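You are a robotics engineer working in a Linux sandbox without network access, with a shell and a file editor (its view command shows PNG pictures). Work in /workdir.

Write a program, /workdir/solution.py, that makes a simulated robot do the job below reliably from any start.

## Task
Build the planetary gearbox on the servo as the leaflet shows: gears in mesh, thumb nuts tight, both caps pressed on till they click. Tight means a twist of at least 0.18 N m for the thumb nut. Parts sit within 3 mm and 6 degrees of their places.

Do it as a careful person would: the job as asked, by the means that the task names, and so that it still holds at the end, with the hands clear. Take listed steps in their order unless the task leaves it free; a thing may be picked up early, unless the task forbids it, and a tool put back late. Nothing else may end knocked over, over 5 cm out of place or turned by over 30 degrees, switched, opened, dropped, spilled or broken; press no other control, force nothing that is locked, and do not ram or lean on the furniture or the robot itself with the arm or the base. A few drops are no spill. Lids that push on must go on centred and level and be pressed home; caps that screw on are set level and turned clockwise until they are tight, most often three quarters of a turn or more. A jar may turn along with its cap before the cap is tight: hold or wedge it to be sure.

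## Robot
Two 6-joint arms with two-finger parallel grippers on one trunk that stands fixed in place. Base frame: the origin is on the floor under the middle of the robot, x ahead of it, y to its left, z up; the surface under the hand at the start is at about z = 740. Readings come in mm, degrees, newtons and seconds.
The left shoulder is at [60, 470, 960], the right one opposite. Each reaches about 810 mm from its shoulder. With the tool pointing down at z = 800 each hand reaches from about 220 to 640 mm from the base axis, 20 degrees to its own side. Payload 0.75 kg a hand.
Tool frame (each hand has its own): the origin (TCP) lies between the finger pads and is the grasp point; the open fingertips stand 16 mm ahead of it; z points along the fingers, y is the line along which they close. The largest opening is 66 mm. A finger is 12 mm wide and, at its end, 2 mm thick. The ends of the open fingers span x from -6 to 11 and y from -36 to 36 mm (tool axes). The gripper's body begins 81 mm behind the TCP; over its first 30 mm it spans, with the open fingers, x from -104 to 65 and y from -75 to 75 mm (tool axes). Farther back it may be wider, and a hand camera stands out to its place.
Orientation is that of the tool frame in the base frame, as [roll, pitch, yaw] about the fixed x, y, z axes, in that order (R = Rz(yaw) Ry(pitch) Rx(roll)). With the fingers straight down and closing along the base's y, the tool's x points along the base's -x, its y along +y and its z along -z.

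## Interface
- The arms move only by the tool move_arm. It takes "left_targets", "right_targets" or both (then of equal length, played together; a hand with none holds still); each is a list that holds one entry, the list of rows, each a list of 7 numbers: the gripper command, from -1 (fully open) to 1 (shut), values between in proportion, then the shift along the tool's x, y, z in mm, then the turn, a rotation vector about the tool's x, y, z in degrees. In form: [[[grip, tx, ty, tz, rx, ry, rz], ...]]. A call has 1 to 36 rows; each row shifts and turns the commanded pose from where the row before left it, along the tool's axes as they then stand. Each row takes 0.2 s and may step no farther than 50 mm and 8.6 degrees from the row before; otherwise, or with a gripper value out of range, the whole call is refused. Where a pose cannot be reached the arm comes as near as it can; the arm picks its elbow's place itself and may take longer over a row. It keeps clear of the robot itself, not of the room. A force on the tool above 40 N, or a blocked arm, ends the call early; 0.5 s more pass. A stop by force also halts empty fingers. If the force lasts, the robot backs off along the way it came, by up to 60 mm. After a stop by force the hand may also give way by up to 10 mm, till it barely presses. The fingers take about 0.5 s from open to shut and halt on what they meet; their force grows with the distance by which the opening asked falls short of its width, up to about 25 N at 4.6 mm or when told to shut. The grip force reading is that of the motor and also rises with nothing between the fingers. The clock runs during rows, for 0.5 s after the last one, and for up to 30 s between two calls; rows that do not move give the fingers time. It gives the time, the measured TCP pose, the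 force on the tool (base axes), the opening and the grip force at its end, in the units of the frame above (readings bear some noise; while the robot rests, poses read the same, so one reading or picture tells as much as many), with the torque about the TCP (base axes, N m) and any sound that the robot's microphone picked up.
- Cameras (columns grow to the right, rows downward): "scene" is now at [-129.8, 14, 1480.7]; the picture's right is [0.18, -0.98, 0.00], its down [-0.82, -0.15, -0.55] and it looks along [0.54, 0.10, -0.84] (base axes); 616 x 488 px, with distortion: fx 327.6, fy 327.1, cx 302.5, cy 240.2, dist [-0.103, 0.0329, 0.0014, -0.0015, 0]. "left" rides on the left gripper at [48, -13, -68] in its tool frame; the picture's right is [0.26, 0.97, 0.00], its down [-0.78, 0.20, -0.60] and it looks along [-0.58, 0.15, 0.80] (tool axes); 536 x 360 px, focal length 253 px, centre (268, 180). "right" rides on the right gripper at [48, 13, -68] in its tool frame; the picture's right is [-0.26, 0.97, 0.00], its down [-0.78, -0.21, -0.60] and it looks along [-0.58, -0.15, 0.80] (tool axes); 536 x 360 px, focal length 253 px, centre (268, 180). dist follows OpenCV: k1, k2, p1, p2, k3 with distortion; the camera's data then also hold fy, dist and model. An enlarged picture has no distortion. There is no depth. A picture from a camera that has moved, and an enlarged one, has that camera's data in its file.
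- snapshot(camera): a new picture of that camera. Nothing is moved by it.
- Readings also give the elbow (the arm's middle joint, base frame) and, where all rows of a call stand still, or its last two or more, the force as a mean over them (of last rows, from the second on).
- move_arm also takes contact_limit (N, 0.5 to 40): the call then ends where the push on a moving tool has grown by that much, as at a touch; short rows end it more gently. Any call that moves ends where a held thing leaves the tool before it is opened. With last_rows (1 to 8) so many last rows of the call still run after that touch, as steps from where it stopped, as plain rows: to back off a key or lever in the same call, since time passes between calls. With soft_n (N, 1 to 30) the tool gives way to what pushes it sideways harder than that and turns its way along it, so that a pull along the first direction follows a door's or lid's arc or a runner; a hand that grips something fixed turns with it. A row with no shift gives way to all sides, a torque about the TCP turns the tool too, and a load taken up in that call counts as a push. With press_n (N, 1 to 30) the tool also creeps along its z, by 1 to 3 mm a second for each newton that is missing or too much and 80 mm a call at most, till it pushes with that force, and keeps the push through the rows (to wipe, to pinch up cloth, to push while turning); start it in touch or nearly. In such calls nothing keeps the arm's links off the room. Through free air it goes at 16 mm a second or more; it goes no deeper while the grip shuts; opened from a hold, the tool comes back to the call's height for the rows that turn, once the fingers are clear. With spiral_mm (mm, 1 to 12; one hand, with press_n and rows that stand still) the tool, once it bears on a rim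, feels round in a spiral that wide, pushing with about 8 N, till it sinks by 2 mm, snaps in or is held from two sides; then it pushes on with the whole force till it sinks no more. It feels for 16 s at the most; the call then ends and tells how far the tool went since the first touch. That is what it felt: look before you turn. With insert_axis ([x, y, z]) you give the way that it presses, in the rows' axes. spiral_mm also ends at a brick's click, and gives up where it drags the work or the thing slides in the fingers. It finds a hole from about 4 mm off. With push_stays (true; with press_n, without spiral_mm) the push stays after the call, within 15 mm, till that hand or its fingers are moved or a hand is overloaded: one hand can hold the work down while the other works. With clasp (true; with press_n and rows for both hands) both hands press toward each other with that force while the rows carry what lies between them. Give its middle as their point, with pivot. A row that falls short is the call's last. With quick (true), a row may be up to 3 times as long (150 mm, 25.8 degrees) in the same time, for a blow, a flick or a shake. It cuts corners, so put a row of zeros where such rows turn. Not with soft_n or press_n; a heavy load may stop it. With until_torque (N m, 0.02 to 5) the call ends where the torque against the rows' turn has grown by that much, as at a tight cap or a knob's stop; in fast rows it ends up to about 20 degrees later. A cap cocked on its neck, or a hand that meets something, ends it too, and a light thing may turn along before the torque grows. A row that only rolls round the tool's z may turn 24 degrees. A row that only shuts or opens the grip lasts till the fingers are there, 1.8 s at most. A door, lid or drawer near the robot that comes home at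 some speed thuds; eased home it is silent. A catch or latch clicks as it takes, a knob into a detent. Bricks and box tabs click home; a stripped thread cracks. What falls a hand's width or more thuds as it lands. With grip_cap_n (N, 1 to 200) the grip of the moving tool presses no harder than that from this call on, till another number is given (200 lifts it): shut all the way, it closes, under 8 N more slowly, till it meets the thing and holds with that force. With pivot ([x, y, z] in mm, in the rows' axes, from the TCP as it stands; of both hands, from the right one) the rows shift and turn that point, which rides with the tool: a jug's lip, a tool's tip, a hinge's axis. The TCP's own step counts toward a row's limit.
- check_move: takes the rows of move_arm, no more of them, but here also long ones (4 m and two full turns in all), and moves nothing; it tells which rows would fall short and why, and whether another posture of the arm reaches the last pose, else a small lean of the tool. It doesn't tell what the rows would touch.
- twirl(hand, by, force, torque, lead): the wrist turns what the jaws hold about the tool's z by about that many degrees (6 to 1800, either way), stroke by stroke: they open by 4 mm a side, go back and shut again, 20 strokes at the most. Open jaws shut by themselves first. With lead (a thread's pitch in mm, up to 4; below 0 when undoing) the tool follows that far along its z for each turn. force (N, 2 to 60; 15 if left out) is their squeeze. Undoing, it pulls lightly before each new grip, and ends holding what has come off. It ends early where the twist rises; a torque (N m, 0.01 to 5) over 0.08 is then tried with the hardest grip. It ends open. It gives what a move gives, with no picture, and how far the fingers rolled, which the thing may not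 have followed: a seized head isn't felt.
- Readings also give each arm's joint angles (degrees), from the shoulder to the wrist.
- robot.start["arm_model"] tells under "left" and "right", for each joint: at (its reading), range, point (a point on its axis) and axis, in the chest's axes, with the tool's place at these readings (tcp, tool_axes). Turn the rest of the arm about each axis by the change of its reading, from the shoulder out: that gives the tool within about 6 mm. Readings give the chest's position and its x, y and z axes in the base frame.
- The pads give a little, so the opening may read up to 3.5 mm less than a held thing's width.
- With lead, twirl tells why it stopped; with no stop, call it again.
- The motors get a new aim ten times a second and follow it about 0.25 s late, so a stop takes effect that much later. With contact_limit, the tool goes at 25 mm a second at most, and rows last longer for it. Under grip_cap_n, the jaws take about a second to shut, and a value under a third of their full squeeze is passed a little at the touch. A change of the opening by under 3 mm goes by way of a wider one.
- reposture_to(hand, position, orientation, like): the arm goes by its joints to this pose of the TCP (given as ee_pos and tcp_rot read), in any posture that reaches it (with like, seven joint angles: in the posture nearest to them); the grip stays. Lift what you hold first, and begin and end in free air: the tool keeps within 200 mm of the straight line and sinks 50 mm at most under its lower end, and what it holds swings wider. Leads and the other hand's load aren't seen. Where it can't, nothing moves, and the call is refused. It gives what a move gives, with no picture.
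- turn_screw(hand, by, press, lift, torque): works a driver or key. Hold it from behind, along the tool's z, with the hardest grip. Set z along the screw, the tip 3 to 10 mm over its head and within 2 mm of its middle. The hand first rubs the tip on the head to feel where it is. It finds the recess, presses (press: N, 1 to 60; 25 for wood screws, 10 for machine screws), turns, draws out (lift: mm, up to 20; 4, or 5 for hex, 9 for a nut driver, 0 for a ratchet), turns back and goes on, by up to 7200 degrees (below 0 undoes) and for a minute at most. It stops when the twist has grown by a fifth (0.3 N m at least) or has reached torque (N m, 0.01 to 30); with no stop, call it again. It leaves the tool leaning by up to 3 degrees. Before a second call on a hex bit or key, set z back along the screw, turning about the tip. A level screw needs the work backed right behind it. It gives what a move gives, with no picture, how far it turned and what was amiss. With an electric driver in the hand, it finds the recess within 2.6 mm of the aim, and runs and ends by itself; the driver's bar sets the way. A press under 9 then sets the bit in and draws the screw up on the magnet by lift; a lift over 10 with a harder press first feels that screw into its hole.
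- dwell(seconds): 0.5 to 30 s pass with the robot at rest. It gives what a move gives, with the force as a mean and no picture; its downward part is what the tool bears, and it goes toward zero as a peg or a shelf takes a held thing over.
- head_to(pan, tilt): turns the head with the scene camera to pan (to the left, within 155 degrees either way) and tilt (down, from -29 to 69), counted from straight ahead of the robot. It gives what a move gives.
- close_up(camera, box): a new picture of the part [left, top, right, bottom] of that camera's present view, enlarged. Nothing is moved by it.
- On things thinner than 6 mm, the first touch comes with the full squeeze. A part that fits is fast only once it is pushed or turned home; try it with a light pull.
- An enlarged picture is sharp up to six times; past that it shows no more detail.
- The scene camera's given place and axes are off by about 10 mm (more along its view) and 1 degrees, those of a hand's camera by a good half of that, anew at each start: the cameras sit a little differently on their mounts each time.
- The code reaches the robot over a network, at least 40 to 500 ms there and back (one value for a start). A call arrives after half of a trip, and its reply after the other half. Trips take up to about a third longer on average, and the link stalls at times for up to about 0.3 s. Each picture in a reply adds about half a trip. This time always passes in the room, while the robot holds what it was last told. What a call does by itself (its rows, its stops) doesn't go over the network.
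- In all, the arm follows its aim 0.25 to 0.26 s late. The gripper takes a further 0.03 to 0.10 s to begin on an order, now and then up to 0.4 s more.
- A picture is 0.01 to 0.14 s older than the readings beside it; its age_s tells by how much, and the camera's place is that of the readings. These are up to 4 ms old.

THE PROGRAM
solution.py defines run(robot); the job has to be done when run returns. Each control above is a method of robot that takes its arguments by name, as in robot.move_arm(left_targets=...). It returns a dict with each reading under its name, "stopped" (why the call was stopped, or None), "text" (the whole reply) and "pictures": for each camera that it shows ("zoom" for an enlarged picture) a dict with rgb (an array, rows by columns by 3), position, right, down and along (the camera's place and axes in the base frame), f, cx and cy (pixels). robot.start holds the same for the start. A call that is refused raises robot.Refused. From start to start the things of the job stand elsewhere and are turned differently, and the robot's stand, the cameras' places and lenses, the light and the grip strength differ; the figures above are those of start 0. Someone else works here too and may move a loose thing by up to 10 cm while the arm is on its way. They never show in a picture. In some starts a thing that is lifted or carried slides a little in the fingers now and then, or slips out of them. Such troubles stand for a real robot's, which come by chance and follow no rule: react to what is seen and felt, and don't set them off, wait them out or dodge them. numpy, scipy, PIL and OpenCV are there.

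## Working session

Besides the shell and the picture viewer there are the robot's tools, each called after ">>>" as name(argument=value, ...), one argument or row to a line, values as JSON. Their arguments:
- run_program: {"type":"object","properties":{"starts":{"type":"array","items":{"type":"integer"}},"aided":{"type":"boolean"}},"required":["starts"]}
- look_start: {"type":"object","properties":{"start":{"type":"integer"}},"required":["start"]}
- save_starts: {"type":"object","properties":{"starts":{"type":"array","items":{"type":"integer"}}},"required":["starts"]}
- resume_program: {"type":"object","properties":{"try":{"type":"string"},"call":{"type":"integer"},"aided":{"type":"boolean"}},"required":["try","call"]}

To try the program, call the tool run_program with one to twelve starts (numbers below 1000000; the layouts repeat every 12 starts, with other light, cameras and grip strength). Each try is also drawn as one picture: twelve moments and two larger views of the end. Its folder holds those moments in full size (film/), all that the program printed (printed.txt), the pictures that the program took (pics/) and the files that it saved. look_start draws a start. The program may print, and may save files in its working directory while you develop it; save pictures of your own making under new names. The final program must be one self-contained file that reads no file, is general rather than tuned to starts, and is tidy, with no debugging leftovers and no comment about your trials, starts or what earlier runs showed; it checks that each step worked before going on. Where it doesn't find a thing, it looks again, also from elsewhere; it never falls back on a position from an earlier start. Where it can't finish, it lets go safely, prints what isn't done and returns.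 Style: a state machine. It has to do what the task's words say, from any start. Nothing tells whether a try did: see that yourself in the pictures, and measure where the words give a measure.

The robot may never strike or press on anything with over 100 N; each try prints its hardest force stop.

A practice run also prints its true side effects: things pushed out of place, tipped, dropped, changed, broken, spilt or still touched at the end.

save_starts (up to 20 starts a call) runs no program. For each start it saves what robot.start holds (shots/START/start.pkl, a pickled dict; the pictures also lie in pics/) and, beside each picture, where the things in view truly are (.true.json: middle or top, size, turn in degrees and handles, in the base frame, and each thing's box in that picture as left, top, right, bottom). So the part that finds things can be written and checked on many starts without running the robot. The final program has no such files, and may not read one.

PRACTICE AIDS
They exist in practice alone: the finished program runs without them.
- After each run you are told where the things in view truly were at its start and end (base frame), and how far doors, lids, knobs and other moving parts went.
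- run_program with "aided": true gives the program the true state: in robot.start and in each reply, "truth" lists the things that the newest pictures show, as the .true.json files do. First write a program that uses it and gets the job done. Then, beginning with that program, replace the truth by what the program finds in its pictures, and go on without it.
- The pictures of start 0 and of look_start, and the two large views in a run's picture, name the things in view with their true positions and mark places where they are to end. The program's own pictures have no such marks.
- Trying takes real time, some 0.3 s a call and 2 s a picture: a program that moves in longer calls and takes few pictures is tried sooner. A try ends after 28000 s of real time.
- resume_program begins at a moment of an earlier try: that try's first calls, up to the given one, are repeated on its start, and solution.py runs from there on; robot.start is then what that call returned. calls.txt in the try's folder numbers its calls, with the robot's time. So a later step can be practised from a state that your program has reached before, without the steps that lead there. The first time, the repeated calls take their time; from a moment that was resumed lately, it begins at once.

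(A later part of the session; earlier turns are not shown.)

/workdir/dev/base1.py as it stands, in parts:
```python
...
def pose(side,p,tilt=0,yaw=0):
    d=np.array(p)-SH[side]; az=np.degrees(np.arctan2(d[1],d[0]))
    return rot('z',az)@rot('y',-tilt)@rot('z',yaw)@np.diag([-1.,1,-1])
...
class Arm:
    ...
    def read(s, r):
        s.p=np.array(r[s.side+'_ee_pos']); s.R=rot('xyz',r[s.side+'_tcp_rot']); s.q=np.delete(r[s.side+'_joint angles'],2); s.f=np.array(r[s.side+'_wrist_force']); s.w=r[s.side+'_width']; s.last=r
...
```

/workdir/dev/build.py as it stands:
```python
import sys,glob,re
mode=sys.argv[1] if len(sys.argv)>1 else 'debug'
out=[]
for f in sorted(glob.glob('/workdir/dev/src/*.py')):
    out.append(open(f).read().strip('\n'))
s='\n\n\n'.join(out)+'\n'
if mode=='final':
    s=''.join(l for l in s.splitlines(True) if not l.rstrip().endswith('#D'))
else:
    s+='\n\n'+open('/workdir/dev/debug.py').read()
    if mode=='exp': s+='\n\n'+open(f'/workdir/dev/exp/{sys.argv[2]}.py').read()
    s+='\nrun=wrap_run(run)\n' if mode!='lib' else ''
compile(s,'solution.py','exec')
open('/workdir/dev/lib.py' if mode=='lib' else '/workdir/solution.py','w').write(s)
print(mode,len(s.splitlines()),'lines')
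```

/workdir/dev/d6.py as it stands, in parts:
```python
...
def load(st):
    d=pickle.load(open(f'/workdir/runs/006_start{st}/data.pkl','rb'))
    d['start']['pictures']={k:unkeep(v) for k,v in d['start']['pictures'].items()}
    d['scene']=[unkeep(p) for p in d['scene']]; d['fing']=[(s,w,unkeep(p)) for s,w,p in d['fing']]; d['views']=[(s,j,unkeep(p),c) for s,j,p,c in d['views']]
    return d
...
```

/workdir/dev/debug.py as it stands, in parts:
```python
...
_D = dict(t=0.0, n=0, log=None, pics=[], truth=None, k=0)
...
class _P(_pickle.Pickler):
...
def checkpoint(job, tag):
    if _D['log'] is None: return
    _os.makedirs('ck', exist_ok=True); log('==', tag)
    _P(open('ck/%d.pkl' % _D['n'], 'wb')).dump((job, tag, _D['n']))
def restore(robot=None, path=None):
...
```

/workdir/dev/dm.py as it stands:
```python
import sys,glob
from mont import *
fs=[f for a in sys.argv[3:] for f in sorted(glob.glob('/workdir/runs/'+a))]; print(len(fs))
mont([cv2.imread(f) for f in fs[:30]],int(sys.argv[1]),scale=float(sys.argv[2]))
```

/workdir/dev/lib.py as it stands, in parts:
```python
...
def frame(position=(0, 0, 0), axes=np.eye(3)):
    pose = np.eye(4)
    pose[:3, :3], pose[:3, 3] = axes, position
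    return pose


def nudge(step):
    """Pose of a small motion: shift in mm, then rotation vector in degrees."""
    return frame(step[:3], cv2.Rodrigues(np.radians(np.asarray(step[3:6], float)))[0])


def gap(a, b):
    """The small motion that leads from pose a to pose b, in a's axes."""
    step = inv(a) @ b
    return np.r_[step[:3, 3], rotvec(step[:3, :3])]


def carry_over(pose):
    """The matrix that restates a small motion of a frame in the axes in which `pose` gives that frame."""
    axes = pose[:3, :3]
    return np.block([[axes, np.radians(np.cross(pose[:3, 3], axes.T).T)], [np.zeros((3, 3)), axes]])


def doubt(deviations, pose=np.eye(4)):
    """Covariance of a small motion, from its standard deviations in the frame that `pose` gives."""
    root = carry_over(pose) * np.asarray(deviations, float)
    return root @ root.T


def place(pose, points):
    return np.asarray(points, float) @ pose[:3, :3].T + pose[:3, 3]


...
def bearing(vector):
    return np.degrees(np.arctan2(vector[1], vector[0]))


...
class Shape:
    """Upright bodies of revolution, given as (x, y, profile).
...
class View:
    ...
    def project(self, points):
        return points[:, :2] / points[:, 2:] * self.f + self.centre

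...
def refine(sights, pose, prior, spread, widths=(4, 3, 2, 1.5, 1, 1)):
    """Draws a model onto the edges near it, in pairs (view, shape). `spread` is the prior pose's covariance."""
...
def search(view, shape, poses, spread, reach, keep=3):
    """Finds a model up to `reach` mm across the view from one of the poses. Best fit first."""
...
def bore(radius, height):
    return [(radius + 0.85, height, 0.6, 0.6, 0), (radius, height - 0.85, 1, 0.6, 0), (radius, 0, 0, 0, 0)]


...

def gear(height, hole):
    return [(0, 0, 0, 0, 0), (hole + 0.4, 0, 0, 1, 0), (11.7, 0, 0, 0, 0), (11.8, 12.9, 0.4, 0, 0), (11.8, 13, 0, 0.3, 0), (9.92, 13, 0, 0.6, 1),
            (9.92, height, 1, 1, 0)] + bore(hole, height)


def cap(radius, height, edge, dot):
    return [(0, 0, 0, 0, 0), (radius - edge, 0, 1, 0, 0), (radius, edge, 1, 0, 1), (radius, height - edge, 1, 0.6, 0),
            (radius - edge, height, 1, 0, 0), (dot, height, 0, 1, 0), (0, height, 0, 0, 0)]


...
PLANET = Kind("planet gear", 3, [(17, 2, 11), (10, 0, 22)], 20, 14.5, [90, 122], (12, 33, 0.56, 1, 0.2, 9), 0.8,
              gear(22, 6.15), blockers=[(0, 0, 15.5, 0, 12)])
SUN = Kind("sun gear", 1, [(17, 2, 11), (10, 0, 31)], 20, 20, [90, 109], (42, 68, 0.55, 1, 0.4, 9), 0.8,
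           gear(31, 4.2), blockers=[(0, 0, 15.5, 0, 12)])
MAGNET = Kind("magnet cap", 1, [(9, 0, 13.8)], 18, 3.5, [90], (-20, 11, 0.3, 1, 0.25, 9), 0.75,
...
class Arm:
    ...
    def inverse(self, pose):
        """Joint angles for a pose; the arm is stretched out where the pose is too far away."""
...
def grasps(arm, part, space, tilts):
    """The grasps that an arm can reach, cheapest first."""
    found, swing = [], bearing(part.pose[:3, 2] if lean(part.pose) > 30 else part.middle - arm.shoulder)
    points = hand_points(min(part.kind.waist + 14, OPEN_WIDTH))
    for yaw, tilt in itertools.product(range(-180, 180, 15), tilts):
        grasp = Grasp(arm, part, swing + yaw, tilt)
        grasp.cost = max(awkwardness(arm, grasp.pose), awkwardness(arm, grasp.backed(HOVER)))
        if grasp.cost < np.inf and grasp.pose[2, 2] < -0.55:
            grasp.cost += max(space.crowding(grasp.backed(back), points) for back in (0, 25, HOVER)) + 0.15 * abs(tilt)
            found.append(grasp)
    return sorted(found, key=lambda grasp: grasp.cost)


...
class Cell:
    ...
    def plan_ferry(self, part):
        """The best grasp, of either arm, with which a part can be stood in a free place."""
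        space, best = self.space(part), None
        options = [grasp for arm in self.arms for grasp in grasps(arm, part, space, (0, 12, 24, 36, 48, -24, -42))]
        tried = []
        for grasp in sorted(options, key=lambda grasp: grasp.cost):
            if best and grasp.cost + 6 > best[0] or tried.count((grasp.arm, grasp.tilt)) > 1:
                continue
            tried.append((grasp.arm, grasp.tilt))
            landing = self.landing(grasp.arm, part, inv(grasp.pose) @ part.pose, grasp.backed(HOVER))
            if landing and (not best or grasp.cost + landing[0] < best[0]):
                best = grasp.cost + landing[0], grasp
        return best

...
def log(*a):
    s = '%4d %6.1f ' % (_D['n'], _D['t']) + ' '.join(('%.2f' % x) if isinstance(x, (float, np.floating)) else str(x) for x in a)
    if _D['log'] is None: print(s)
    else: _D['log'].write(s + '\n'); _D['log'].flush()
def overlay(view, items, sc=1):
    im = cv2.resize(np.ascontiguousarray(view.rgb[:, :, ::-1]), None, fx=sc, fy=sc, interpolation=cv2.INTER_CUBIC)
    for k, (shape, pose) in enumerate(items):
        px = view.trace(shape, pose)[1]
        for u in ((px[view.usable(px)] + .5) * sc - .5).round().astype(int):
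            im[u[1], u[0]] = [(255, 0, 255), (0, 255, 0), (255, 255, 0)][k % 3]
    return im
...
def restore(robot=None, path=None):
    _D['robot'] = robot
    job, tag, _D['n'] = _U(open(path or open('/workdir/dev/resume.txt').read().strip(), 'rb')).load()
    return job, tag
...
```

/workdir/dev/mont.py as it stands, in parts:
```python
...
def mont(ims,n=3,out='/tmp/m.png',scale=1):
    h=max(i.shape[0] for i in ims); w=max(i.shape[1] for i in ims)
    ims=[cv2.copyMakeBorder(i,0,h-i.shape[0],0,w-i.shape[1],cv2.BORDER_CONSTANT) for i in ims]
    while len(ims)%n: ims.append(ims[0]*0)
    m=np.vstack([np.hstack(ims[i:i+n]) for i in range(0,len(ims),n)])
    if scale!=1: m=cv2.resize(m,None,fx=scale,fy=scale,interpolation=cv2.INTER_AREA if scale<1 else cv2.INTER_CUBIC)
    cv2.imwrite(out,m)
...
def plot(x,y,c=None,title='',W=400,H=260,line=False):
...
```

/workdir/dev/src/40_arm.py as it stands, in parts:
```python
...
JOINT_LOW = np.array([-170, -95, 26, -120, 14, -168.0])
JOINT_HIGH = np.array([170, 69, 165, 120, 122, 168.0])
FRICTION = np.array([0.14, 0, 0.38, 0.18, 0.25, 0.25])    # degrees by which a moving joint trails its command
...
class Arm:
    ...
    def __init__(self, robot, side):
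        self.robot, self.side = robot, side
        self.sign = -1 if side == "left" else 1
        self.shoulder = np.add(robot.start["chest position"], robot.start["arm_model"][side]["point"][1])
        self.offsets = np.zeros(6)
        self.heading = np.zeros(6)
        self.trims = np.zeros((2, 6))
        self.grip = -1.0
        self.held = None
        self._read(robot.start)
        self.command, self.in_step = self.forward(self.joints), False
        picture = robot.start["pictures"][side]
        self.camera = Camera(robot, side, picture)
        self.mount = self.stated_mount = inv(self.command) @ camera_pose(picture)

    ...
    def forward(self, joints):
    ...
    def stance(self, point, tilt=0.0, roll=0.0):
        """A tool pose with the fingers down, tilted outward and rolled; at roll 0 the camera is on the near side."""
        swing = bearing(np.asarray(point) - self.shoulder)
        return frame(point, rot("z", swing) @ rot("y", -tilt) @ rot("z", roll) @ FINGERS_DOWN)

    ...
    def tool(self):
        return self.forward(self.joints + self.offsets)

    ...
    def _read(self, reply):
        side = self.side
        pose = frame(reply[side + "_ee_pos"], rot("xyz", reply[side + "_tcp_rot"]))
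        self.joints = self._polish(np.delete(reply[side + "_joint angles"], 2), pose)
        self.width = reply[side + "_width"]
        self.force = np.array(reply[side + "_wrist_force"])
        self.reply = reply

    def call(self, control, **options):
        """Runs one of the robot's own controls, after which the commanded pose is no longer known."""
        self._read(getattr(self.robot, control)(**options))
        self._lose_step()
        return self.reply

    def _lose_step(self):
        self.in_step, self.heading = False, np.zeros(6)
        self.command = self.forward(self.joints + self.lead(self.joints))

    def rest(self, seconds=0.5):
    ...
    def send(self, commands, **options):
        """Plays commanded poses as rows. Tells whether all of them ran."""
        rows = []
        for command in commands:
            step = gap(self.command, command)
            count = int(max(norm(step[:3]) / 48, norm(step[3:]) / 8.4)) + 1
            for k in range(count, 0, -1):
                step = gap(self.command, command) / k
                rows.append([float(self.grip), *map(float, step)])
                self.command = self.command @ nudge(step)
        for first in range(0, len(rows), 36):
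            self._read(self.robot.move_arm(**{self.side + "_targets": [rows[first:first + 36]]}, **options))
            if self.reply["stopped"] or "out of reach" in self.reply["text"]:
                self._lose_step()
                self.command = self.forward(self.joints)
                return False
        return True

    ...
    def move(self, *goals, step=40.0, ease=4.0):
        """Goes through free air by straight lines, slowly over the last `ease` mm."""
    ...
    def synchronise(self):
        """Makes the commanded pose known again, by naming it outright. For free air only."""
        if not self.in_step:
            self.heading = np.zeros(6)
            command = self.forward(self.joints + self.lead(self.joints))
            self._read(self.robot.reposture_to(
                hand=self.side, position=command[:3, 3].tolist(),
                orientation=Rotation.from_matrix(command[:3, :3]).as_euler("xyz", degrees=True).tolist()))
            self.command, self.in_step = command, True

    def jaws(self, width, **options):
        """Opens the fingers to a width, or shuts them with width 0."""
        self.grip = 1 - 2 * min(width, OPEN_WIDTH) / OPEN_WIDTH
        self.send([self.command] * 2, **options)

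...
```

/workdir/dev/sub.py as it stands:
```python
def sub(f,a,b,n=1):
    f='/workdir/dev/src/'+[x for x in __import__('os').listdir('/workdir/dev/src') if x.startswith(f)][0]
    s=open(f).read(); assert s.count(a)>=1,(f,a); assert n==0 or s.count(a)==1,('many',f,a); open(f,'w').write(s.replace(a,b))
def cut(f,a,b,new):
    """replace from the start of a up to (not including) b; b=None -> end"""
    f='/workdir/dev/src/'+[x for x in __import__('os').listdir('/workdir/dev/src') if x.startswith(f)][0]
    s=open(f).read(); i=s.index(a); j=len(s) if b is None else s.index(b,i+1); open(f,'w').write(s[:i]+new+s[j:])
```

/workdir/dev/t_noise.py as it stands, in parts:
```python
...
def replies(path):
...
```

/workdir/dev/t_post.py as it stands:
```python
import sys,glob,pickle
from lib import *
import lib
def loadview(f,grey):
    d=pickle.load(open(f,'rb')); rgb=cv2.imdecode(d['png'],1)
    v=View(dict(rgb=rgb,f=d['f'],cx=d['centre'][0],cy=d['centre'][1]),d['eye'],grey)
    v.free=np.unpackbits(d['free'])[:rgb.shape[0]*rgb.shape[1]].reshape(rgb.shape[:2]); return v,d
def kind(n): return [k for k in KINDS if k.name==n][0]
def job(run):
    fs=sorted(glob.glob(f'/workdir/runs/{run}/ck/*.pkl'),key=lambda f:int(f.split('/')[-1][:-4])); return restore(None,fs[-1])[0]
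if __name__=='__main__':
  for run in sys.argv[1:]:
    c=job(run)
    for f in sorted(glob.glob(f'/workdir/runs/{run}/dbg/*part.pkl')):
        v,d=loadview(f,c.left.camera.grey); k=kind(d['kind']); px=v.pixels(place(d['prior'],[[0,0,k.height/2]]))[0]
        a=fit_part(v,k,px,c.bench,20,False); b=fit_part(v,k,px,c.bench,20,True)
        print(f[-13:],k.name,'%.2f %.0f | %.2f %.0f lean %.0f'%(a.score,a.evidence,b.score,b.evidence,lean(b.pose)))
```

```bash
cd /workdir/dev; cat > /tmp/t.py <<'E'
import sys; sys.path.insert(0,'/workdir/dev')
from lib import *
import re,ast
c,tag=restore(None,'/workdir/runs/013_start0/ck/208.pkl'); L=c.left
l=open('/workdir/runs/013_start0/replies.txt').read().splitlines()
rows=ast.literal_eval(l[0].split(' ',2)[2])['left_targets'][0]
p=L.command
for k,r in enumerate(rows):
    p=p@nudge(r[1:]); print(k+1,L.inverse(p),p[:3,3])
print(l[7])
E
python3 /tmp/t.py | tail -9; grep -h "left_joint\|right_joint" ../runs/00[67]*/replies.txt | tr -d '[],' | awk '{print $4}' | sort -n | tail -3
```

```text
9 [  6.81  45.34  50.87   5.02  82.23 102.7 ] [612.87 386.51 897.26]
10 [ 4.04 50.05 41.99  5.12 86.03 95.77] [631.97 411.8  897.61]
11 [ 1.42 57.34 27.93  5.22 92.45 88.86] [650.82 437.2  897.95]
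12 [ 1.42 60.93 26.1   5.22 90.27 88.85] [659.32 436.97 870.69]
13 [ 1.42 65.08 22.37  5.22 89.85 88.86] [665.47 436.81 847.26]
14 [ 1.42 65.55 21.94  5.22 89.8  88.85] [666.07 436.79 844.53]
15 [ 1.42 65.76 21.75  5.22 89.81 88.85] [666.26 436.79 843.35]
16 [ 1.42 65.76 21.75  5.22 89.81 88.85] [666.26 436.79 843.35]
left_grasp_force: 0.0
58.4
58.5
58.6
```

```bash
cd /workdir/dev; cat > exp/e6.py <<'E'
def run(robot):
    c,tag=restore(robot); L=c.left
    L.move(L.stance(np.array([560,420,930.])))
    def chk(q):
        s=gap(L.command,L.forward(np.array(q,float)))
        r=robot.check_move(left_targets=[[[-1.0,*map(float,s)]]]); log(q,L.forward(np.array(q,float))[:3,3])
    for q2 in (62,64,66,68,69.5): chk([5,q2,50,0,20,0])
    for q2 in (64,66,68,69.5): chk([5,q2,25,0,60,0])
    for q3 in (20,15): chk([5,55,q3,0,60,0])
    for q5 in (120,123,125): chk([5,20,50,0,q5,0])
    L.move(L.stance(np.array([720,420,880.]),50))
    for q2 in (60,63,65,66,67,68,69,70):
        L.send([L.forward(np.array([5,q2,42,0,10+14,0.]))]*2); log(q2,L.joints,L.tool[:3,3],L.force)
E
python3 build.py exp e6
```

```text
exp 1747 lines
```

>>> resume_program(
  try="012_start0",
  call=208,
  aided=true,
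)

```text
start 0: the program ran to its end; ended at 386 s after 24 calls; force stops 0; side effects: none; picture: runs/014_start0/film.png
truly, at the start (base frame, mm): gearbox servo middle [540.0, 120.0, 794.0], turned -90.0 degrees; ring gear middle [594.0, 287.0, 758.0], turned -74.0 degrees; flanged bush middle [575.0, 384.0, 760.0], turned 61.0 degrees; planet gear middle [661.0, 434.0, 760.0], turned 39.0 degrees; flanged bush middle [401.0, 37.0, 760.0], turned 143.0 degrees; planet gear middle [503.0, 389.0, 760.0], turned -86.0 degrees; flanged bush middle [419.0, 191.0, 760.0], turned 179.0 degrees; planet gear middle [301.0, 177.0, 751.0], turned 35.0 degrees; sun gear middle [331.0, 268.0, 755.0], turned 149.0 degrees; spacer sleeve middle [334.0, -185.0, 755.0], turned -152.0 degrees; spacer sleeve middle [324.0, 46.0, 755.0], turned 76.0 degrees; spacer sleeve middle [405.0, -172.0, 764.0], turned -119.0 degrees; gearbox cover middle [609.0, -134.0, 760.0], turned -93.0 degrees; magnet cap middle [355.0, 209.0, 747.0], turned -4.0 degrees; thumb nut middle [481.0, 308.0, 756.0], turned 139.0 degrees; thumb nut middle [348.0, -45.0, 747.0], turned 89.0 degrees
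truly, at the end (base frame, mm): gearbox servo middle [473.0, 164.0, 794.0], turned -83.0 degrees; ring gear middle [473.0, 165.0, 802.0], turned -53.0 degrees; flanged bush middle [454.0, 189.0, 808.0], turned -157.0 degrees; planet gear middle [660.0, 436.0, 760.0], turned 39.0 degrees; flanged bush middle [460.0, 137.0, 808.0], turned 82.0 degrees; planet gear middle [502.0, 168.0, 809.0], turned -69.0 degrees; flanged bush middle [502.0, 168.0, 808.0], turned -134.0 degrees; planet gear middle [454.0, 189.0, 809.0], turned -157.0 degrees; sun gear middle [331.0, 268.0, 755.0], turned 149.0 degrees; spacer sleeve middle [334.0, -185.0, 755.0], turned -152.0 degrees; spacer sleeve middle [324.0, 46.0, 755.0], turned 76.0 degrees; spacer sleeve middle [407.0, -171.0, 764.0], turned -119.0 degrees; gearbox cover middle [610.0, -132.0, 760.0], turned -93.0 degrees; magnet cap middle [355.0, 209.0, 747.0], turned -4.0 degrees; thumb nut middle [480.0, 309.0, 756.0], turned 140.0 degrees; thumb nut middle [348.0, -45.0, 747.0], turned 89.0 degrees
```

```bash
cd /workdir/dev; cut -c1-330 ../runs/014_start0/log.txt
```

```text
 210  370.8   >> check_move every row is in reach
 210  370.8 [5, 62, 50, 0, 20, 0] [776.56 407.3  802.39]
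 211  370.8   >> check_move every row is in reach
 211  370.8 [5, 64, 50, 0, 20, 0] [770.64 407.82 777.37]
 212  370.8   >> check_move every row is in reach
 212  370.8 [5, 66, 50, 0, 20, 0] [763.85 408.41 752.59]
 213  370.8   >> check_move every row is in reach
 213  370.8 [5, 68, 50, 0, 20, 0] [756.21 409.08 728.05]
 214  370.8   >> check_move left hand would fall short: row 1 (row 1: joint 2 at its end (1 is at the shoulder); short by 8.0 mm and 1.0 degrees; no clear posture reaches the last pose from here; it does with the tool turned by [7.0, -11.0, 7.0] degrees about the base axes)
 214  370.8 [5, 69.5, 50, 0, 20, 0] [749.92 409.63 709.83]
 215  370.8   >> check_move every row is in reach
 215  370.8 [5, 64, 25, 0, 60, 0] [755.78 409.12 872.18]
 216  370.8   >> check_move every row is in reach
 216  370.8 [5, 66, 25, 0, 60, 0] [752.3  409.42 847.85]
 217  370.8   >> check_move left hand would fall short: row 1 (row 1: joint 2 at its end (1 is at the shoulder); short by 8.0 mm and 1.0 degrees; no clear posture reaches the last pose from here; it does with the tool turned by [-2.0, -15.0, 0.0] degrees about the base axes)
 217  370.8 [5, 68, 25, 0, 60, 0] [747.98 409.8  823.66]
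 218  370.8   >> check_move left hand would fall short: row 1 (row 1: joint 2 at its end (1 is at the shoulder); short by 11.0 mm and 1.0 degrees; no clear posture reaches the last pose from here; it does with the tool turned by [-2.0, -15.0, 0.0] degrees about the base axes)
 218  370.8 [5, 69.5, 25, 0, 60, 0] [744.18 410.13 805.63]
 219  370.8   >> check_move left hand would fall short: row 1 (row 1: the arm is stretched; short by 9.0 mm and 2.0 degrees; no clear posture reaches the last pose from here; it does with the tool turned by [12.0, -23.0, 15.0] degrees about the base axes)
 219  370.8 [5, 55, 20, 0, 60, 0] [ 768.07  408.04 1019.86]
 220  370.8   >> check_move left hand would fall short: row 1 (row 1: the arm is stretched; short by 12.0 mm and 2.0 degrees; no clear posture reaches the last pose from here; it does with the tool turned by [-3.0, -30.0, 0.0] degrees about the base axes)
 220  370.8 [5, 55, 15, 0, 60, 0] [ 771.96  407.7  1057.66]
 221  370.8   >> check_move every row is in reach
 221  370.8 [5, 20, 50, 0, 120, 0] [ 464.1   434.64 1127.58]
 222  370.8   >> check_move every row is in reach
 222  370.8 [5, 20, 50, 0, 123, 0] [ 453.89  435.53 1129.66]
 223  370.8   >> check_move every row is in reach
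 223  370.8 [5, 20, 50, 0, 125, 0] [ 447.15  436.12 1131.35]
 225  378.0 60 [ 4.95 62.62 38.34  2.84 26.59 -3.37] [800.56 395.22 860.02] [-6.4  0.9 -0.4]
 226  379.2 63 [ 4.98 65.29 38.54  2.22 25.95 -2.98] [795.95 396.3  825.58] [ 0.6 -0.2  1. ]
 227  380.3 65 [ 5.06 68.23 37.38  2.3  26.81 -3.02] [790.43 395.85 794.39] [-5.9  1.8  1.1]
 228  381.4 66 [ 5.09 68.78 37.41  1.91 26.52 -2.67] [789.43 396.13 787.95] [-0.6  0.1  1. ]
 229  382.6 67 [ 5.11 69.72 37.52  1.72 26.34 -2.44] [786.51 396.47 775.52] [0.5 0.4 0.6]
 230  383.7 68 [ 5.12 70.11 38.92  2.58 25.68 -3.64] [780.96 395.54 761.77] [-1.8 -0.2  0.7]
 231  384.6   >> move_arm left hand out of reach, approached as far as the arm can: row 1 (row 1: joint 2 at its end (1 is at the shoulder); short by 7.0 mm and 1.0 degrees)
 231  384.6 69 [ 5.13 70.26 39.48  2.51 25.45 -3.12] [778.62 395.64 756.31] [-2.5 -0.5  1.5]
 232  385.7 70 [ 5.32 69.66 41.28  0.51 23.5   0.31] [778.   396.06 755.6 ] [ 6.7 -1.4  7.5]
 232  385.7 real 24 s, cpu 0 s
```

```bash
cd /workdir/dev
python3 - <<'E'
from sub import *
cut('40','        if not self.in_step:','    def jaws','''        self._lose_step()
        command = self.command
        self._read(self.robot.reposture_to(
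            hand=self.side, position=command[:3, 3].tolist(), like=self.reply[self.side + "_joint angles"],
            orientation=Rotation.from_matrix(command[:3, :3]).as_euler("xyz", degrees=True).tolist()))

''')
sub('40','self.in_step, self.heading = False, np.zeros(6)','self.heading = np.zeros(6)')
sub('40','self.command, self.in_step = self.forward(self.joints), False','self.command = self.forward(self.joints)')
sub('40','JOINT_HIGH = np.array([170, 69,','JOINT_HIGH = np.array([170, 68.5,')
sub('80','(0, 12, 24, 36, 48, -24, -42)','(0, 12, 24, 34, 42, 49, 55, -24, -42)')
sub('70','grasp.pose[2, 2] < -0.55','grasp.pose[2, 2] < -0.54')
s=open('debug.py').read()
s=s.replace("    _P(open('ck/%d.pkl' % _D['n'], 'wb'))","    if _os.path.exists('ck/%d.pkl' % _D['n']): return\n    _P(open('ck/%d.pkl' % _D['n'], 'wb'))")
open('debug.py','w').write(s)
E
cat > exp/r.py <<'E'
def run(robot):
    c,tag=restore(robot); c.troubles=0; c.run('decide' if tag=='pick' else tag)
E
cat > exp/e7.py <<'E'
def run(robot):
    c,tag=restore(robot); c.left.trims*=0; c.run('decide')
E
python3 build.py exp e7; cat > lg.sh <<'E'
#!/bin/bash
# lg.sh RUN [from call] [extra pattern to drop]
awk -v a=${2:-0} '$1+0>=a || $1!~/^[0-9]+$/' /workdir/runs/$1/log.txt | grep -v "settle\|==${3:+\\|$3}" | cut -c1-${W:-190}
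E
chmod +x lg.sh
```

```text
exp 1735 lines
```

>>> resume_program(
  try="012_start0",
  call=208,
)

```text
start 0: the program ran to its end; ended at 506 s after 81 calls; force stops 0; side effects: gb magnet is still touched; picture: runs/015_start0/film.png
truly, at the start (base frame, mm): gearbox servo middle [540.0, 120.0, 794.0], turned -90.0 degrees; ring gear middle [594.0, 287.0, 758.0], turned -74.0 degrees; flanged bush middle [575.0, 384.0, 760.0], turned 61.0 degrees; planet gear middle [661.0, 434.0, 760.0], turned 39.0 degrees; flanged bush middle [401.0, 37.0, 760.0], turned 143.0 degrees; planet gear middle [503.0, 389.0, 760.0], turned -86.0 degrees; flanged bush middle [419.0, 191.0, 760.0], turned 179.0 degrees; planet gear middle [301.0, 177.0, 751.0], turned 35.0 degrees; sun gear middle [331.0, 268.0, 755.0], turned 149.0 degrees; spacer sleeve middle [334.0, -185.0, 755.0], turned -152.0 degrees; spacer sleeve middle [324.0, 46.0, 755.0], turned 76.0 degrees; spacer sleeve middle [405.0, -172.0, 764.0], turned -119.0 degrees; gearbox cover middle [609.0, -134.0, 760.0], turned -93.0 degrees; magnet cap middle [355.0, 209.0, 747.0], turned -4.0 degrees; thumb nut middle [481.0, 308.0, 756.0], turned 139.0 degrees; thumb nut middle [348.0, -45.0, 747.0], turned 89.0 degrees
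truly, at the end (base frame, mm): gearbox servo middle [472.0, 164.0, 794.0], turned -83.0 degrees; ring gear middle [472.0, 164.0, 802.0], turned -57.0 degrees; flanged bush middle [455.0, 189.0, 808.0], turned -158.0 degrees; planet gear middle [460.0, 136.0, 809.0], turned -111.0 degrees; flanged bush middle [460.0, 137.0, 808.0], turned 68.0 degrees; planet gear middle [502.0, 167.0, 809.0], turned -78.0 degrees; flanged bush middle [502.0, 167.0, 808.0], turned -134.0 degrees; planet gear middle [455.0, 189.0, 809.0], turned -167.0 degrees; sun gear middle [473.0, 164.0, 813.0], turned 135.0 degrees; spacer sleeve middle [334.0, -185.0, 755.0], turned -152.0 degrees; spacer sleeve middle [324.0, 46.0, 755.0], turned 76.0 degrees; spacer sleeve middle [407.0, -171.0, 764.0], turned -119.0 degrees; gearbox cover middle [610.0, -132.0, 760.0], turned -93.0 degrees; magnet cap middle [473.0, 164.0, 851.0], turned -62.0 degrees; thumb nut middle [480.0, 309.0, 756.0], turned 140.0 degrees; thumb nut middle [348.0, -45.0, 747.0], turned 89.0 degrees
```

```bash
cd /workdir/dev; cut -c1-170 ../runs/015_start0/log.txt; python3 dm.py 4 0.7 '015_start0/dbg/*seated.jpg' '015_start0/dbg/*servo.jpg'
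```

```text
 208    0.0 == decide
 208    0.0 == pick
 208    0.0 grasp left planet gear [657.51 441.91 758.86] 57.31 12 4.06 land
 211  370.9 inspect planet gear 0.74 moved [-1.15  1.46  0.16] lean 0.13 z 0.22
 212  373.0    settle [-0.46  1.37  0.52] 0.36 [ 0.23  0.01  0.13 -0.34 -0.29  0.27] [-1  1  1 -1 -1  1]
 213  374.7    settle [-3.15 -0.02 -2.67] 0.65 [ 0.06  0.07 -0.6  -0.29 -0.04  0.01] [ 1  1  1 -1 -1  1]
 214  375.8    settle [-0.09 -0.84 -1.19] 0.25 [-0.1  -0.   -0.25  0.09  0.32 -0.41] [ 1  1 -1 -1 -1  1]
 215  376.9    settle [-0.86 -0.4  -0.27] 0.26 [-0.07  0.13 -0.33  0.09  0.09 -0.38] [-1 -1  1 -1 -1  1]
 216  378.3 gripped 18.40 24.80 [ 1.02  0.8  -0.04 -0.12 -0.02 -0.16]
 217  380.6 == land
 217  380.6 landing 3.15 [614.   408.   747.81] [ 6.9  45.6  74.51 -0.78 47.4  22.95]
 220  385.0 load 0.67 0.65 shift [-0.48 -0.02  1.18 -0.55  0.52  1.05] pose [-0.22 -0.01 -0.98  4.64  0.25 32.19] sd [ 0.36  0.54  0.42  0.73  0.88 31.62]
 221  386.9    settle [ 0.02  1.1  -0.71] 0.28 [ 0.21 -0.09  0.04 -0.35  0.    0.28] [-1  1  1  1 -1  1]
 222  388.7 put down [ 0.51  1.53  0.84 -0.05  0.31 -0.23] [-4.1  0.7  6.5]
 224  392.1 == decide
 224  392.1 == pick
 224  392.1 grasp left planet gear [613.16 409.37 758.81] -6.25 0 0.22 fit
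 227  395.3 inspect planet gear 0.72 moved [-0.43  0.43 -0.03] lean 0.20 z -0.03
 228  397.2    settle [-0.78 -0.83 -0.79] 0.22 [-0.04  0.03 -0.21 -0.14  0.11  0.16] [-1  1  1  1 -1 -1]
 229  399.1    settle [-1.9   1.95 -3.07] 0.54 [ 0.22 -0.23 -0.18 -0.12 -0.08  0.07] [-1  1  1 -1 -1  1]
 230  400.2    settle [4.27 1.98 2.98] 1.06 [ 0.21  0.23  0.14  0.1   0.65 -0.09] [ 1 -1 -1 -1 -1  1]
 231  401.4    settle [-1.43 -0.62 -1.23] 0.22 [-0.12  0.05 -0.36  0.11  0.13 -0.07] [ 1  1  1 -1  1  1]
 232  402.7 gripped 19.00 24.70 [ 1.61 -0.82  1.62 -0.12  0.23 -0.01]
 233  405.1 == fit
 236  412.7 load 0.66 0.68 shift [-0.57 -0.06  0.47  0.05  3.78  0.02] pose [-0.06  0.   -1.    0.31 -0.07 29.37] sd [ 0.47  0.37  0.41  1.02  0.69 31.62]
 237  412.7 servo 0.74 0.55 shift [ 0.07 -0.67 -0.06 -0.06 -0.03  0.03]
 238  415.6    settle [-0.32 -0.38 -0.14] 0.15 [-0.1  -0.07  0.1   0.13 -0.11 -0.11] [-1  1  1  1 -1 -1]
 239  417.7 lower planet gear 66.86 0.00 foot [ 0.71 -0.91 70.3 ] lean 0.27 [0.2 0.6 8.4] 19.00
 240  424.4 lower planet gear 64.30 1.20 foot [ 0.82 -0.18 63.12] lean 0.04 [ 3.  -2.9 -0.9] 19.00
 241  426.6 lower planet gear 54.12 0.00 foot [ 1.22 -0.82 59.24] lean 0.53 [-3.1  2.7  8.4] 19.00
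 242  433.3 lower planet gear 53.24 1.20 foot [ 0.45  0.4  53.86] lean 0.19 [ 3.1 -2.6 -0.9] 19.00
 243  435.2 lower planet gear 46.00 0.00 foot [ 0.81 -1.12 48.26] lean 0.51 [-1.5  2.  10.9] 19.00
 245  438.7 == check
 246  438.7 servo 0.70 0.69 shift [-0.31  0.09 -0.02  0.09  0.16 -0.05]
 247  438.7 seated planet gear 0.72 112.14 0.87 [-0.38  0.33 -0.01] 0.32
 247  438.7 [] []
 247  438.7 == decide
 247  438.7 == pick
 247  438.7 grasp left sun gear [329.76 273.88 754.39] -36.01 0 0.26 fit
 250  444.9 inspect sun gear 0.69 moved [ 0.31 -0.59  0.96] lean 0.68 z -7.96
 251  447.0    settle [ 2.54 -1.2   0.78] 0.38 [ 0.14 -0.05  0.32 -0.14  0.1   0.28] [ 1  1  1 -1 -1  1]
 252  448.2    settle [ 2.47 -0.86  0.73] 0.41 [ 0.02 -0.03  0.27  0.27  0.12 -0.27] [ 1 -1  1 -1 -1  1]
 253  449.3    settle [-0.43 -0.57 -0.04] 0.22 [-0.24  0.03 -0.07  0.3   0.12 -0.54] [ 1 -1  1 -1 -1  1]
 254  451.4    settle [ 0.64  0.2  -0.77] 0.31 [ 0.1  -0.07 -0.12 -0.02  0.43  0.31] [-1  1  1  1 -1 -1]
 255  452.8 gripped 18.70 24.90 [ 0.15  0.73  1.16  0.01 -0.04  0.19]
 256  455.1 == fit
 259  459.4 load 0.76 0.63 shift [-0.05  0.31  1.1   0.09  2.97  0.25] pose [-0.05  0.   -1.    2.51  0.28 35.86] sd [ 0.3   0.22  0.32  0.49  0.45 31.62]
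 260  459.4 servo 0.68 0.62 shift [-0.05 -0.25 -0.07  0.29 -0.17  0.22]
 261  462.3    settle [ 1.01  0.63 -0.61] 0.29 [ 0.12 -0.28  0.38  0.02 -0.3   0.32] [-1 -1  1  1 -1 -1]
 262  463.4    settle [ 1.02  0.52 -0.41] 0.20 [ 0.11 -0.25  0.37  0.02 -0.29  0.21] [ 1 -1  1  1 -1 -1]
 263  464.6    settle [ 0.92  0.32 -0.21] 0.19 [ 0.08 -0.24  0.39  0.02 -0.3   0.19] [ 1 -1  1  1 -1 -1]
 264  466.7 lower sun gear 84.79 0.00 foot [ 0.26  0.68 84.68] lean 0.31 [ 2.2 -1.3  2.2] 18.70
 265  468.8 lower sun gear 75.68 0.00 foot [ 0.37  0.3  75.83] lean 0.28 [1.  0.9 3.4] 18.70
 266  471.0 lower sun gear 66.83 0.00 foot [ 0.83  0.03 68.79] lean 0.37 [ 1.6 -1.2  4.5] 18.70
 267  473.1 lower sun gear 59.79 0.00 foot [ 0.91 -0.65 60.9 ] lean 0.44 [ 3.2 -2.   2.4] 18.70
 268  475.2 lower sun gear 51.90 0.00 foot [ 0.74 -0.27 51.08] lean 0.37 [ 2.3 -1.6  1.5] 18.70
 269  476.9 lower sun gear 45.80 0.00 foot [ 1.7  -0.89 47.77] lean 0.52 [-1.2  0.2 11.3] 18.70
 271  480.2 == check
 272  480.2 servo 0.65 0.71 shift [ 0.28  0.17  0.12 -0.07  0.26 -0.25]
 273  480.2 seated sun gear 0.71 115.89 0.47 [0.14 0.26 0.27] 0.14
 273  480.2 [] []
 273  480.2 == decide
 273  480.2 == pick
 273  480.2 grasp left magnet cap [354.46 215.15 745.54] 4.13 0 3.36 fit
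 276  486.4 inspect magnet cap 0.82 moved [-0.47 -0.81  1.09] lean 0.43 z -8.08
 277  488.3    settle [-1.41  0.82 -0.85] 0.50 [-0.08 -0.03 -0.19  0.09 -0.01  0.3 ] [ 1  1  1  1 -1 -1]
 278  490.5    settle [ 0.85 -0.69 -0.19] 0.71 [ 0.11 -0.05  0.04 -0.29  0.26 -0.31] [-1  1 -1  1 -1  1]
 279  491.8 gripped 17.00 25.30 [-1.87 -1.51  0.22  0.51 -0.28 -0.63]
 280  494.1 == fit
 283  499.0 load 0.77 0.63 shift [-0.92  0.15 -0.31  0.19 -0.02  0.39] pose [-0.   -0.01 -1.    2.52  0.15 18.95] sd [ 0.2   0.15  0.33  0.64  0.51 31.62]
 284  499.0 servo 0.66 0.70 shift [-0.05  0.04 -0.03  0.14  0.18  0.07]
 285  501.8    settle [-1.46  0.18 -1.65] 0.60 [-0.08 -0.27  0.15  0.01 -0.42  0.17] [ 1  1  1 -1 -1  1]
 286  502.9    settle [ 2.64 -1.35  2.02] 0.83 [-0.05  0.16  0.12  0.26  0.52 -0.11] [-1 -1 -1 -1 -1  1]
 287  504.1    settle [-1.88  1.45 -2.1 ] 0.40 [-0.08  0.05 -0.52  0.21  0.12 -0.15] [ 1  1  1 -1  1  1]
 288  505.2    settle [-1.77 -0.22 -1.4 ] 0.47 [-0.22 -0.16  0.01  0.21 -0.27 -0.31] [ 1  1 -1 -1  1  1]
 289  506.3    settle [ 0.56 -0.45  1.47] 0.31 [-0.08 -0.22  0.7   0.19 -0.71 -0.22] [-1  1 -1 -1  1  1]
 289  506.3 == lined
 289  506.3 real 283 s, cpu 4 s
7
```

```bash
cd /workdir/dev; python3 build.py lib; cat > /tmp/t.py <<'E'
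import sys; sys.path.insert(0,'/workdir/dev')
from t_post import *
from mont import *
ims=[]
for f in ['015_start0/dbg/0236_load','011_start0/dbg/0172_load','015_start0/dbg/0259_load','015_start0/dbg/0220_load']:
    v,d=loadview('/workdir/runs/'+f+'.pkl',np.full(3,150.)); k=kind(d['kind'])
    v.rgb=(255*(v.rgb/255.)**0.7).astype('u1')
    im=overlay(v,[(k.shape,d['poses'][0])],2.4); ims.append(im[60:800,270:1020])
mont(ims,2)
E
python3 /tmp/t.py
```

```text
lib 1729 lines
```

View /tmp/m.png

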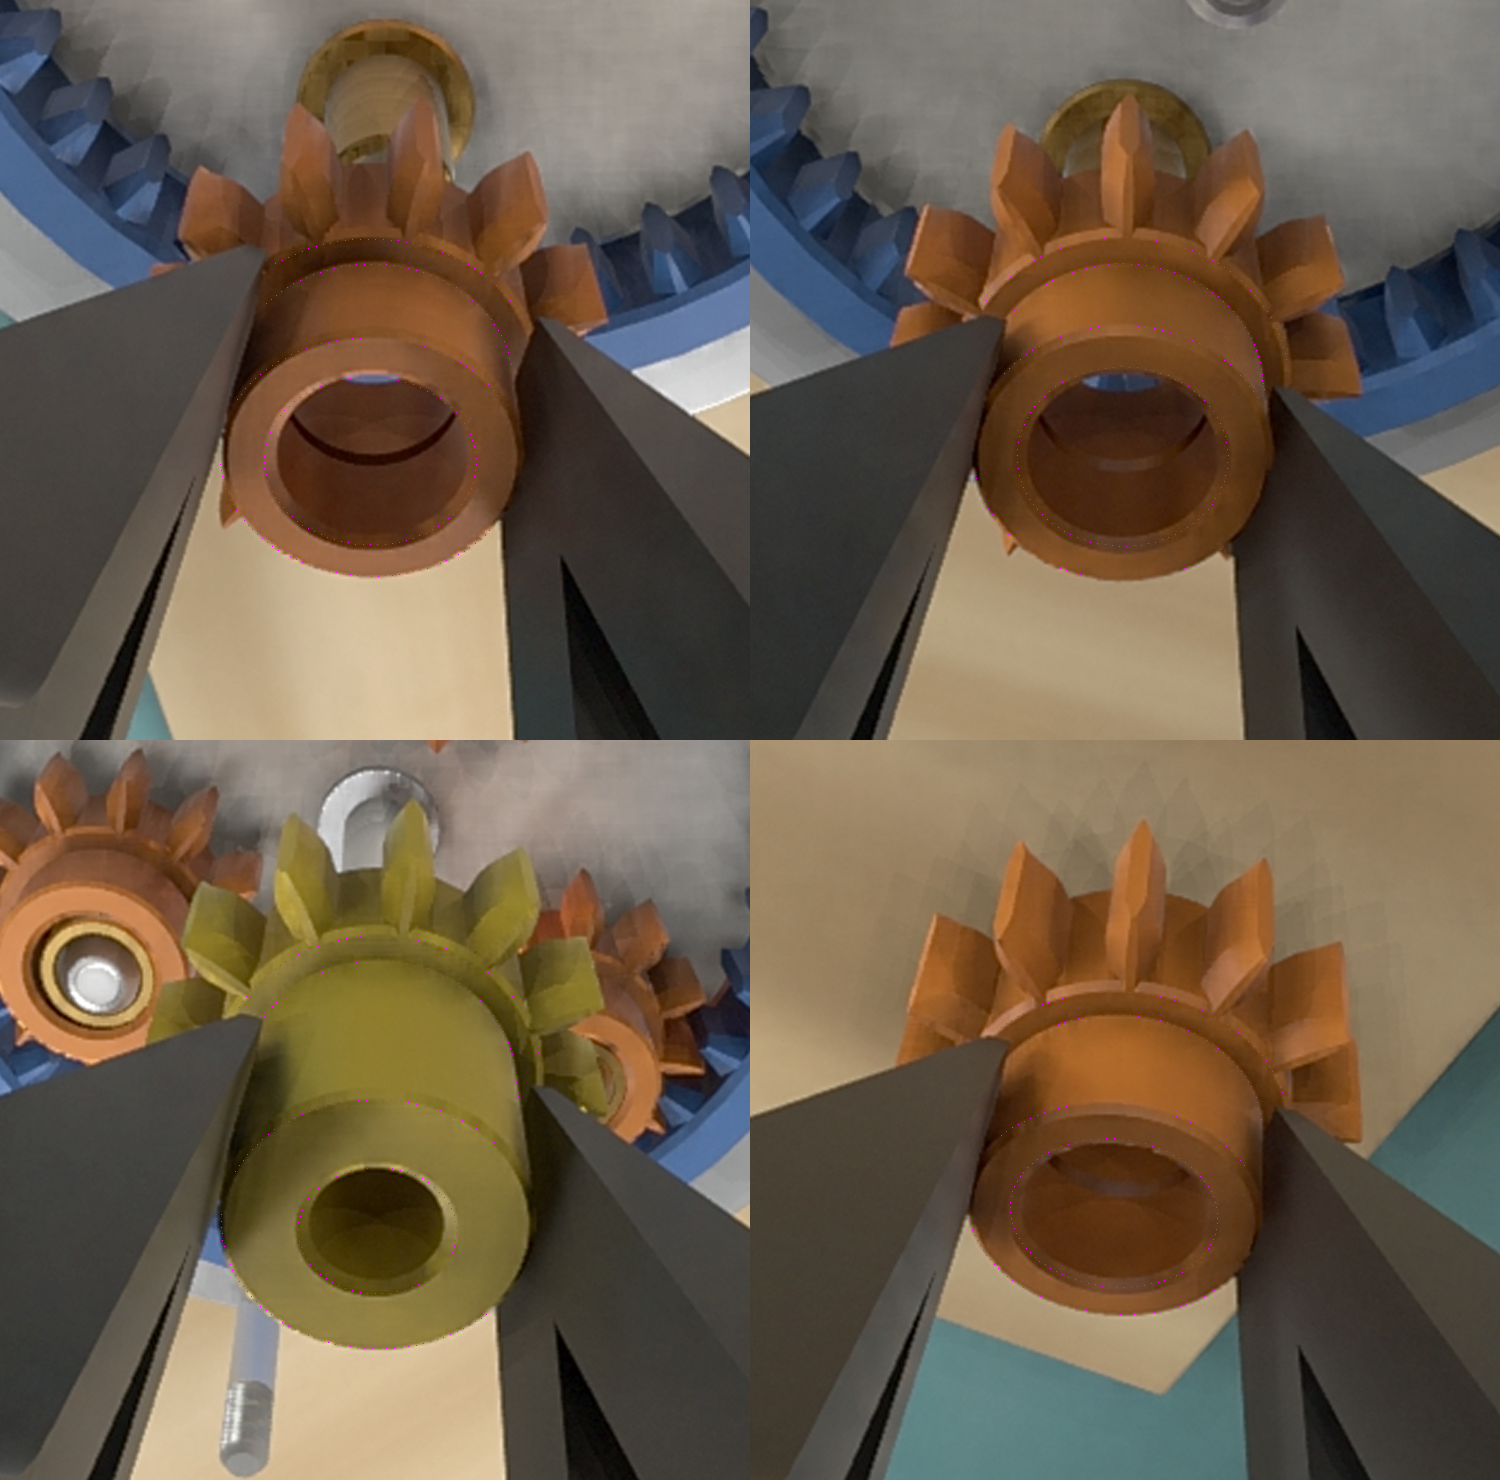

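```bash
cd /workdir/dev; cat > /tmp/t.py <<'E'
import sys; sys.path.insert(0,'/workdir/dev')
from t_post import *
from mont import *
fs=[f for f in sorted(glob.glob('/workdir/runs/0*/dbg/*load.pkl'))]
X=[];Y=[];C=[];ims=[]
data={'planet gear':[],'sun gear':[]}
for f in fs:
    v,d=loadview(f,np.full(3,150.))
    if d['kind'] in data: data[d['kind']].append((v,d))
for name,H,hole in (('planet gear',22,6.15),('sun gear',31,4.2)):
    top=Shape([(0,0,[(0,0,0,0,0),(9.95,13,0,0,1),(9.95,H-.5,1,.5,0),(9.45,H,1,.5,0)]+bore(hole,H))],spacing=.5)
    for r in (10,11.875):
        X=[];Y=[];C=[]
        for n,(v,d) in enumerate(data[name]):
            k=kind(name); pr=d['prior']; p=d['poses'][0].copy()
            c0=place(p,(0,0,H)); p[:3,:3]=pr[:3,:3]; p[:3,3]=c0-p[:3,2]*H
            fit=refine([(v,top)],p,p,doubt([1,1,1,.05,.05,1]),(2,1.5,1,1)); p=fit.pose
            eye=inv(p)[:3,3]; a=np.radians(bearing(eye)+np.arange(-45,46,1.))
            zs=np.arange(-1.5 if r>11 else 9,16 if r>11 else H+2,.1)
            T=[]
            for z in zs:
                px=v.project(place(p,np.c_[r*np.cos(a),r*np.sin(a),0*a+z])).astype('f4')
                T.append(cv2.remap(v.tone,px[None],None,cv2.INTER_LINEAR)[0])
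            T=np.array(T); g=norm(T[2:]-T[:-2],axis=2); g=np.minimum(g,.06).mean(1)
            X+=list(zs[1:-1]);Y+=list(g);C+=[n]*len(g)
            pk=[round(zs[i+1],1) for i in range(1,len(g)-1) if g[i]>g[i-1] and g[i]>=g[i+1] and g[i]>.017]
            print(name,r,'%.2f'%fit.score,[float(x) for x in pk])
        ims.append(plot(X,Y,C,f'{name} r={r}',700,260,True))
mont(ims,2)
E
python3 /tmp/t.py
```

```text
planet gear 10 0.72 [10.7, 11.6, 12.5, 14.5, 15.9, 16.4, 21.6, 23.3]
planet gear 10 0.74 [11.8, 12.8, 21.6, 23.6]
planet gear 10 0.70 [11.1, 12.5, 21.6, 23.4]
planet gear 10 0.73 [12.7, 21.6, 23.3]
planet gear 10 0.73 [9.5, 11.6, 12.3, 14.0, 14.3, 15.9, 21.6, 22.8]
planet gear 10 0.75 [10.5, 11.1, 11.4, 12.6, 14.6, 21.7, 23.2]
planet gear 11.875 0.72 [0.1, 0.5, 7.9, 8.6, 9.2, 9.6, 11.0, 12.8, 15.7]
planet gear 11.875 0.74 [0.4, 0.8, 9.0, 11.2, 13.4]
planet gear 11.875 0.70 [-0.4, 5.0, 7.5, 7.9, 8.3, 9.0, 10.4, 10.7, 12.7, 15.5]
planet gear 11.875 0.73 [-0.2, 0.1, 9.0, 10.9, 12.9]
planet gear 11.875 0.73 [0.0, 0.3, 3.8, 4.5, 4.7, 4.9, 5.3, 5.8, 6.0, 6.7, 7.1, 7.3, 8.0, 9.1, 9.5, 9.9, 10.1, 11.2, 12.5, 14.4, 14.7, 15.3]
planet gear 11.875 0.75 [-1.0, 0.3, 0.6, 8.1, 8.8, 9.1, 9.9, 11.2, 13.1, 15.3]
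sun gear 10 0.77 [10.6, 12.3, 14.1, 30.6, 32.2]
sun gear 10 0.79 [10.4, 12.3, 30.5, 32.3]
sun gear 10 0.78 [10.8, 11.1, 11.4, 12.4, 30.7, 32.2]
sun gear 11.875 0.77 [-0.3, 0.0, 6.7, 7.1, 7.4, 7.7, 8.0, 8.3, 8.5, 10.7, 12.6, 15.1, 15.6]
sun gear 11.875 0.79 [-1.2, -0.9, -0.6, 6.1, 6.3, 6.7, 6.9, 7.4, 7.8, 10.2, 10.5, 12.6, 15.7]
sun gear 11.875 0.78 [-0.4, -0.1, 1.3, 1.6, 2.0, 2.4, 7.6, 8.3, 10.5, 12.5, 14.1, 15.7]
```

```bash
cd /workdir/dev; python3 - <<'E'
from sub import *
cut('30','def gear(','def cap(','''def gear(height, hole):
    return [(0, 0, 0, 0, 0), (hole + 0.4, 0, 0, 1, 0), (11.7, 0, 0, 0, 0), (12.5, 0.75, 0.4, 0, 0), (12.5, 11.3, 0, 0.4, 0),
            (11.7, 12.1, 0.5, 0.5, 0), (9.97, 12.1, 0, 0.6, 1), (9.97, height - 0.75, 1, 0.6, 0),
            (9.25, height, 1, 0.6, 0)] + bore(hole, height)


''')
sub('30','gear(22, 6.15), blockers=[(0, 0, 15.5, 0, 12)])','gear(22, 6.2))')
sub('30','gear(31, 4.2), blockers=[(0, 0, 15.5, 0, 12)])','gear(31, 4.2))')
E
python3 build.py lib; cat > t_load.py <<'E'
from t_post import *
for f in sorted(glob.glob('/workdir/runs/%s/dbg/*load.pkl'%sys.argv[1])):
    v,d=loadview(f,np.full(3,150.)); k=kind(d['kind'])
    if sys.argv[2] not in k.name: continue
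    lp=d['mount']@d['prior']; grip=frame(place(inv(lp),(0,0,12)),lp[:3,:3].T); prior=d['prior']
    fit=search(v,k.shape,[prior@frame((0,0,s)) for s in (-3,0,3)],doubt([2,.5,2,1,3,3],grip),6)[0]
    print(f[14:],k.name,'%.2f %.0f'%(fit.score,fit.evidence),carry_over(inv(grip))@gap(prior,fit.pose))
E
python3 t_load.py '0*' ' gear' | grep -v ring; python3 t_post.py 011_start0 007_start3 015_start0| grep "planet\|sun"
```

```text
lib 1730 lines
007_start0/dbg/0071_load.pkl planet gear 0.66 99 [-1.01  0.13  0.71 -0.32 -0.88  0.06]
007_start0/dbg/0087_load.pkl sun gear 0.64 94 [ 0.1   0.09 -0.05 -0.54 -0.91  0.  ]
007_start3/dbg/0075_load.pkl planet gear 0.66 98 [ 0.   -0.01 -0.59 -0.61 -1.58 -0.  ]
007_start3/dbg/0088_load.pkl sun gear 0.65 97 [-0.41  0.1  -0.5  -0.65 -0.43  0.1 ]
011_start0/dbg/0172_load.pkl planet gear 0.64 97 [-1.12  0.19  0.25 -0.28 -0.65  0.46]
012_start0/dbg/0193_load.pkl planet gear 0.64 94 [-0.27  0.03 -1.55 -0.42 -0.9   0.02]
015_start0/dbg/0220_load.pkl planet gear 0.67 97 [-1.    0.13  1.12 -0.33 -0.36  0.71]
015_start0/dbg/0236_load.pkl planet gear 0.66 99 [-0.88 -0.01  0.42 -0.39 -1.43 -0.01]
015_start0/dbg/0259_load.pkl sun gear 0.66 100 [ 0.42  0.13 -0.3  -0.74 -0.53  0.11]
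0161_part.pkl planet gear 0.62 130 | 0.62 130 lean 1
0184_part.pkl planet gear 0.53 92 | 0.53 92 lean 0
0064_part.pkl planet gear 0.62 128 | 0.62 128 lean 1
0080_part.pkl planet gear 0.61 122 | 0.61 122 lean 1
0082_part.pkl sun gear 0.65 143 | 0.65 143 lean 1
0093_part.pkl sun gear 0.65 145 | 0.65 145 lean 1
0211_part.pkl planet gear 0.69 155 | 0.69 155 lean 1
0227_part.pkl planet gear 0.66 144 | 0.66 144 lean 1
0250_part.pkl sun gear 0.60 127 | 0.60 127 lean 1
```

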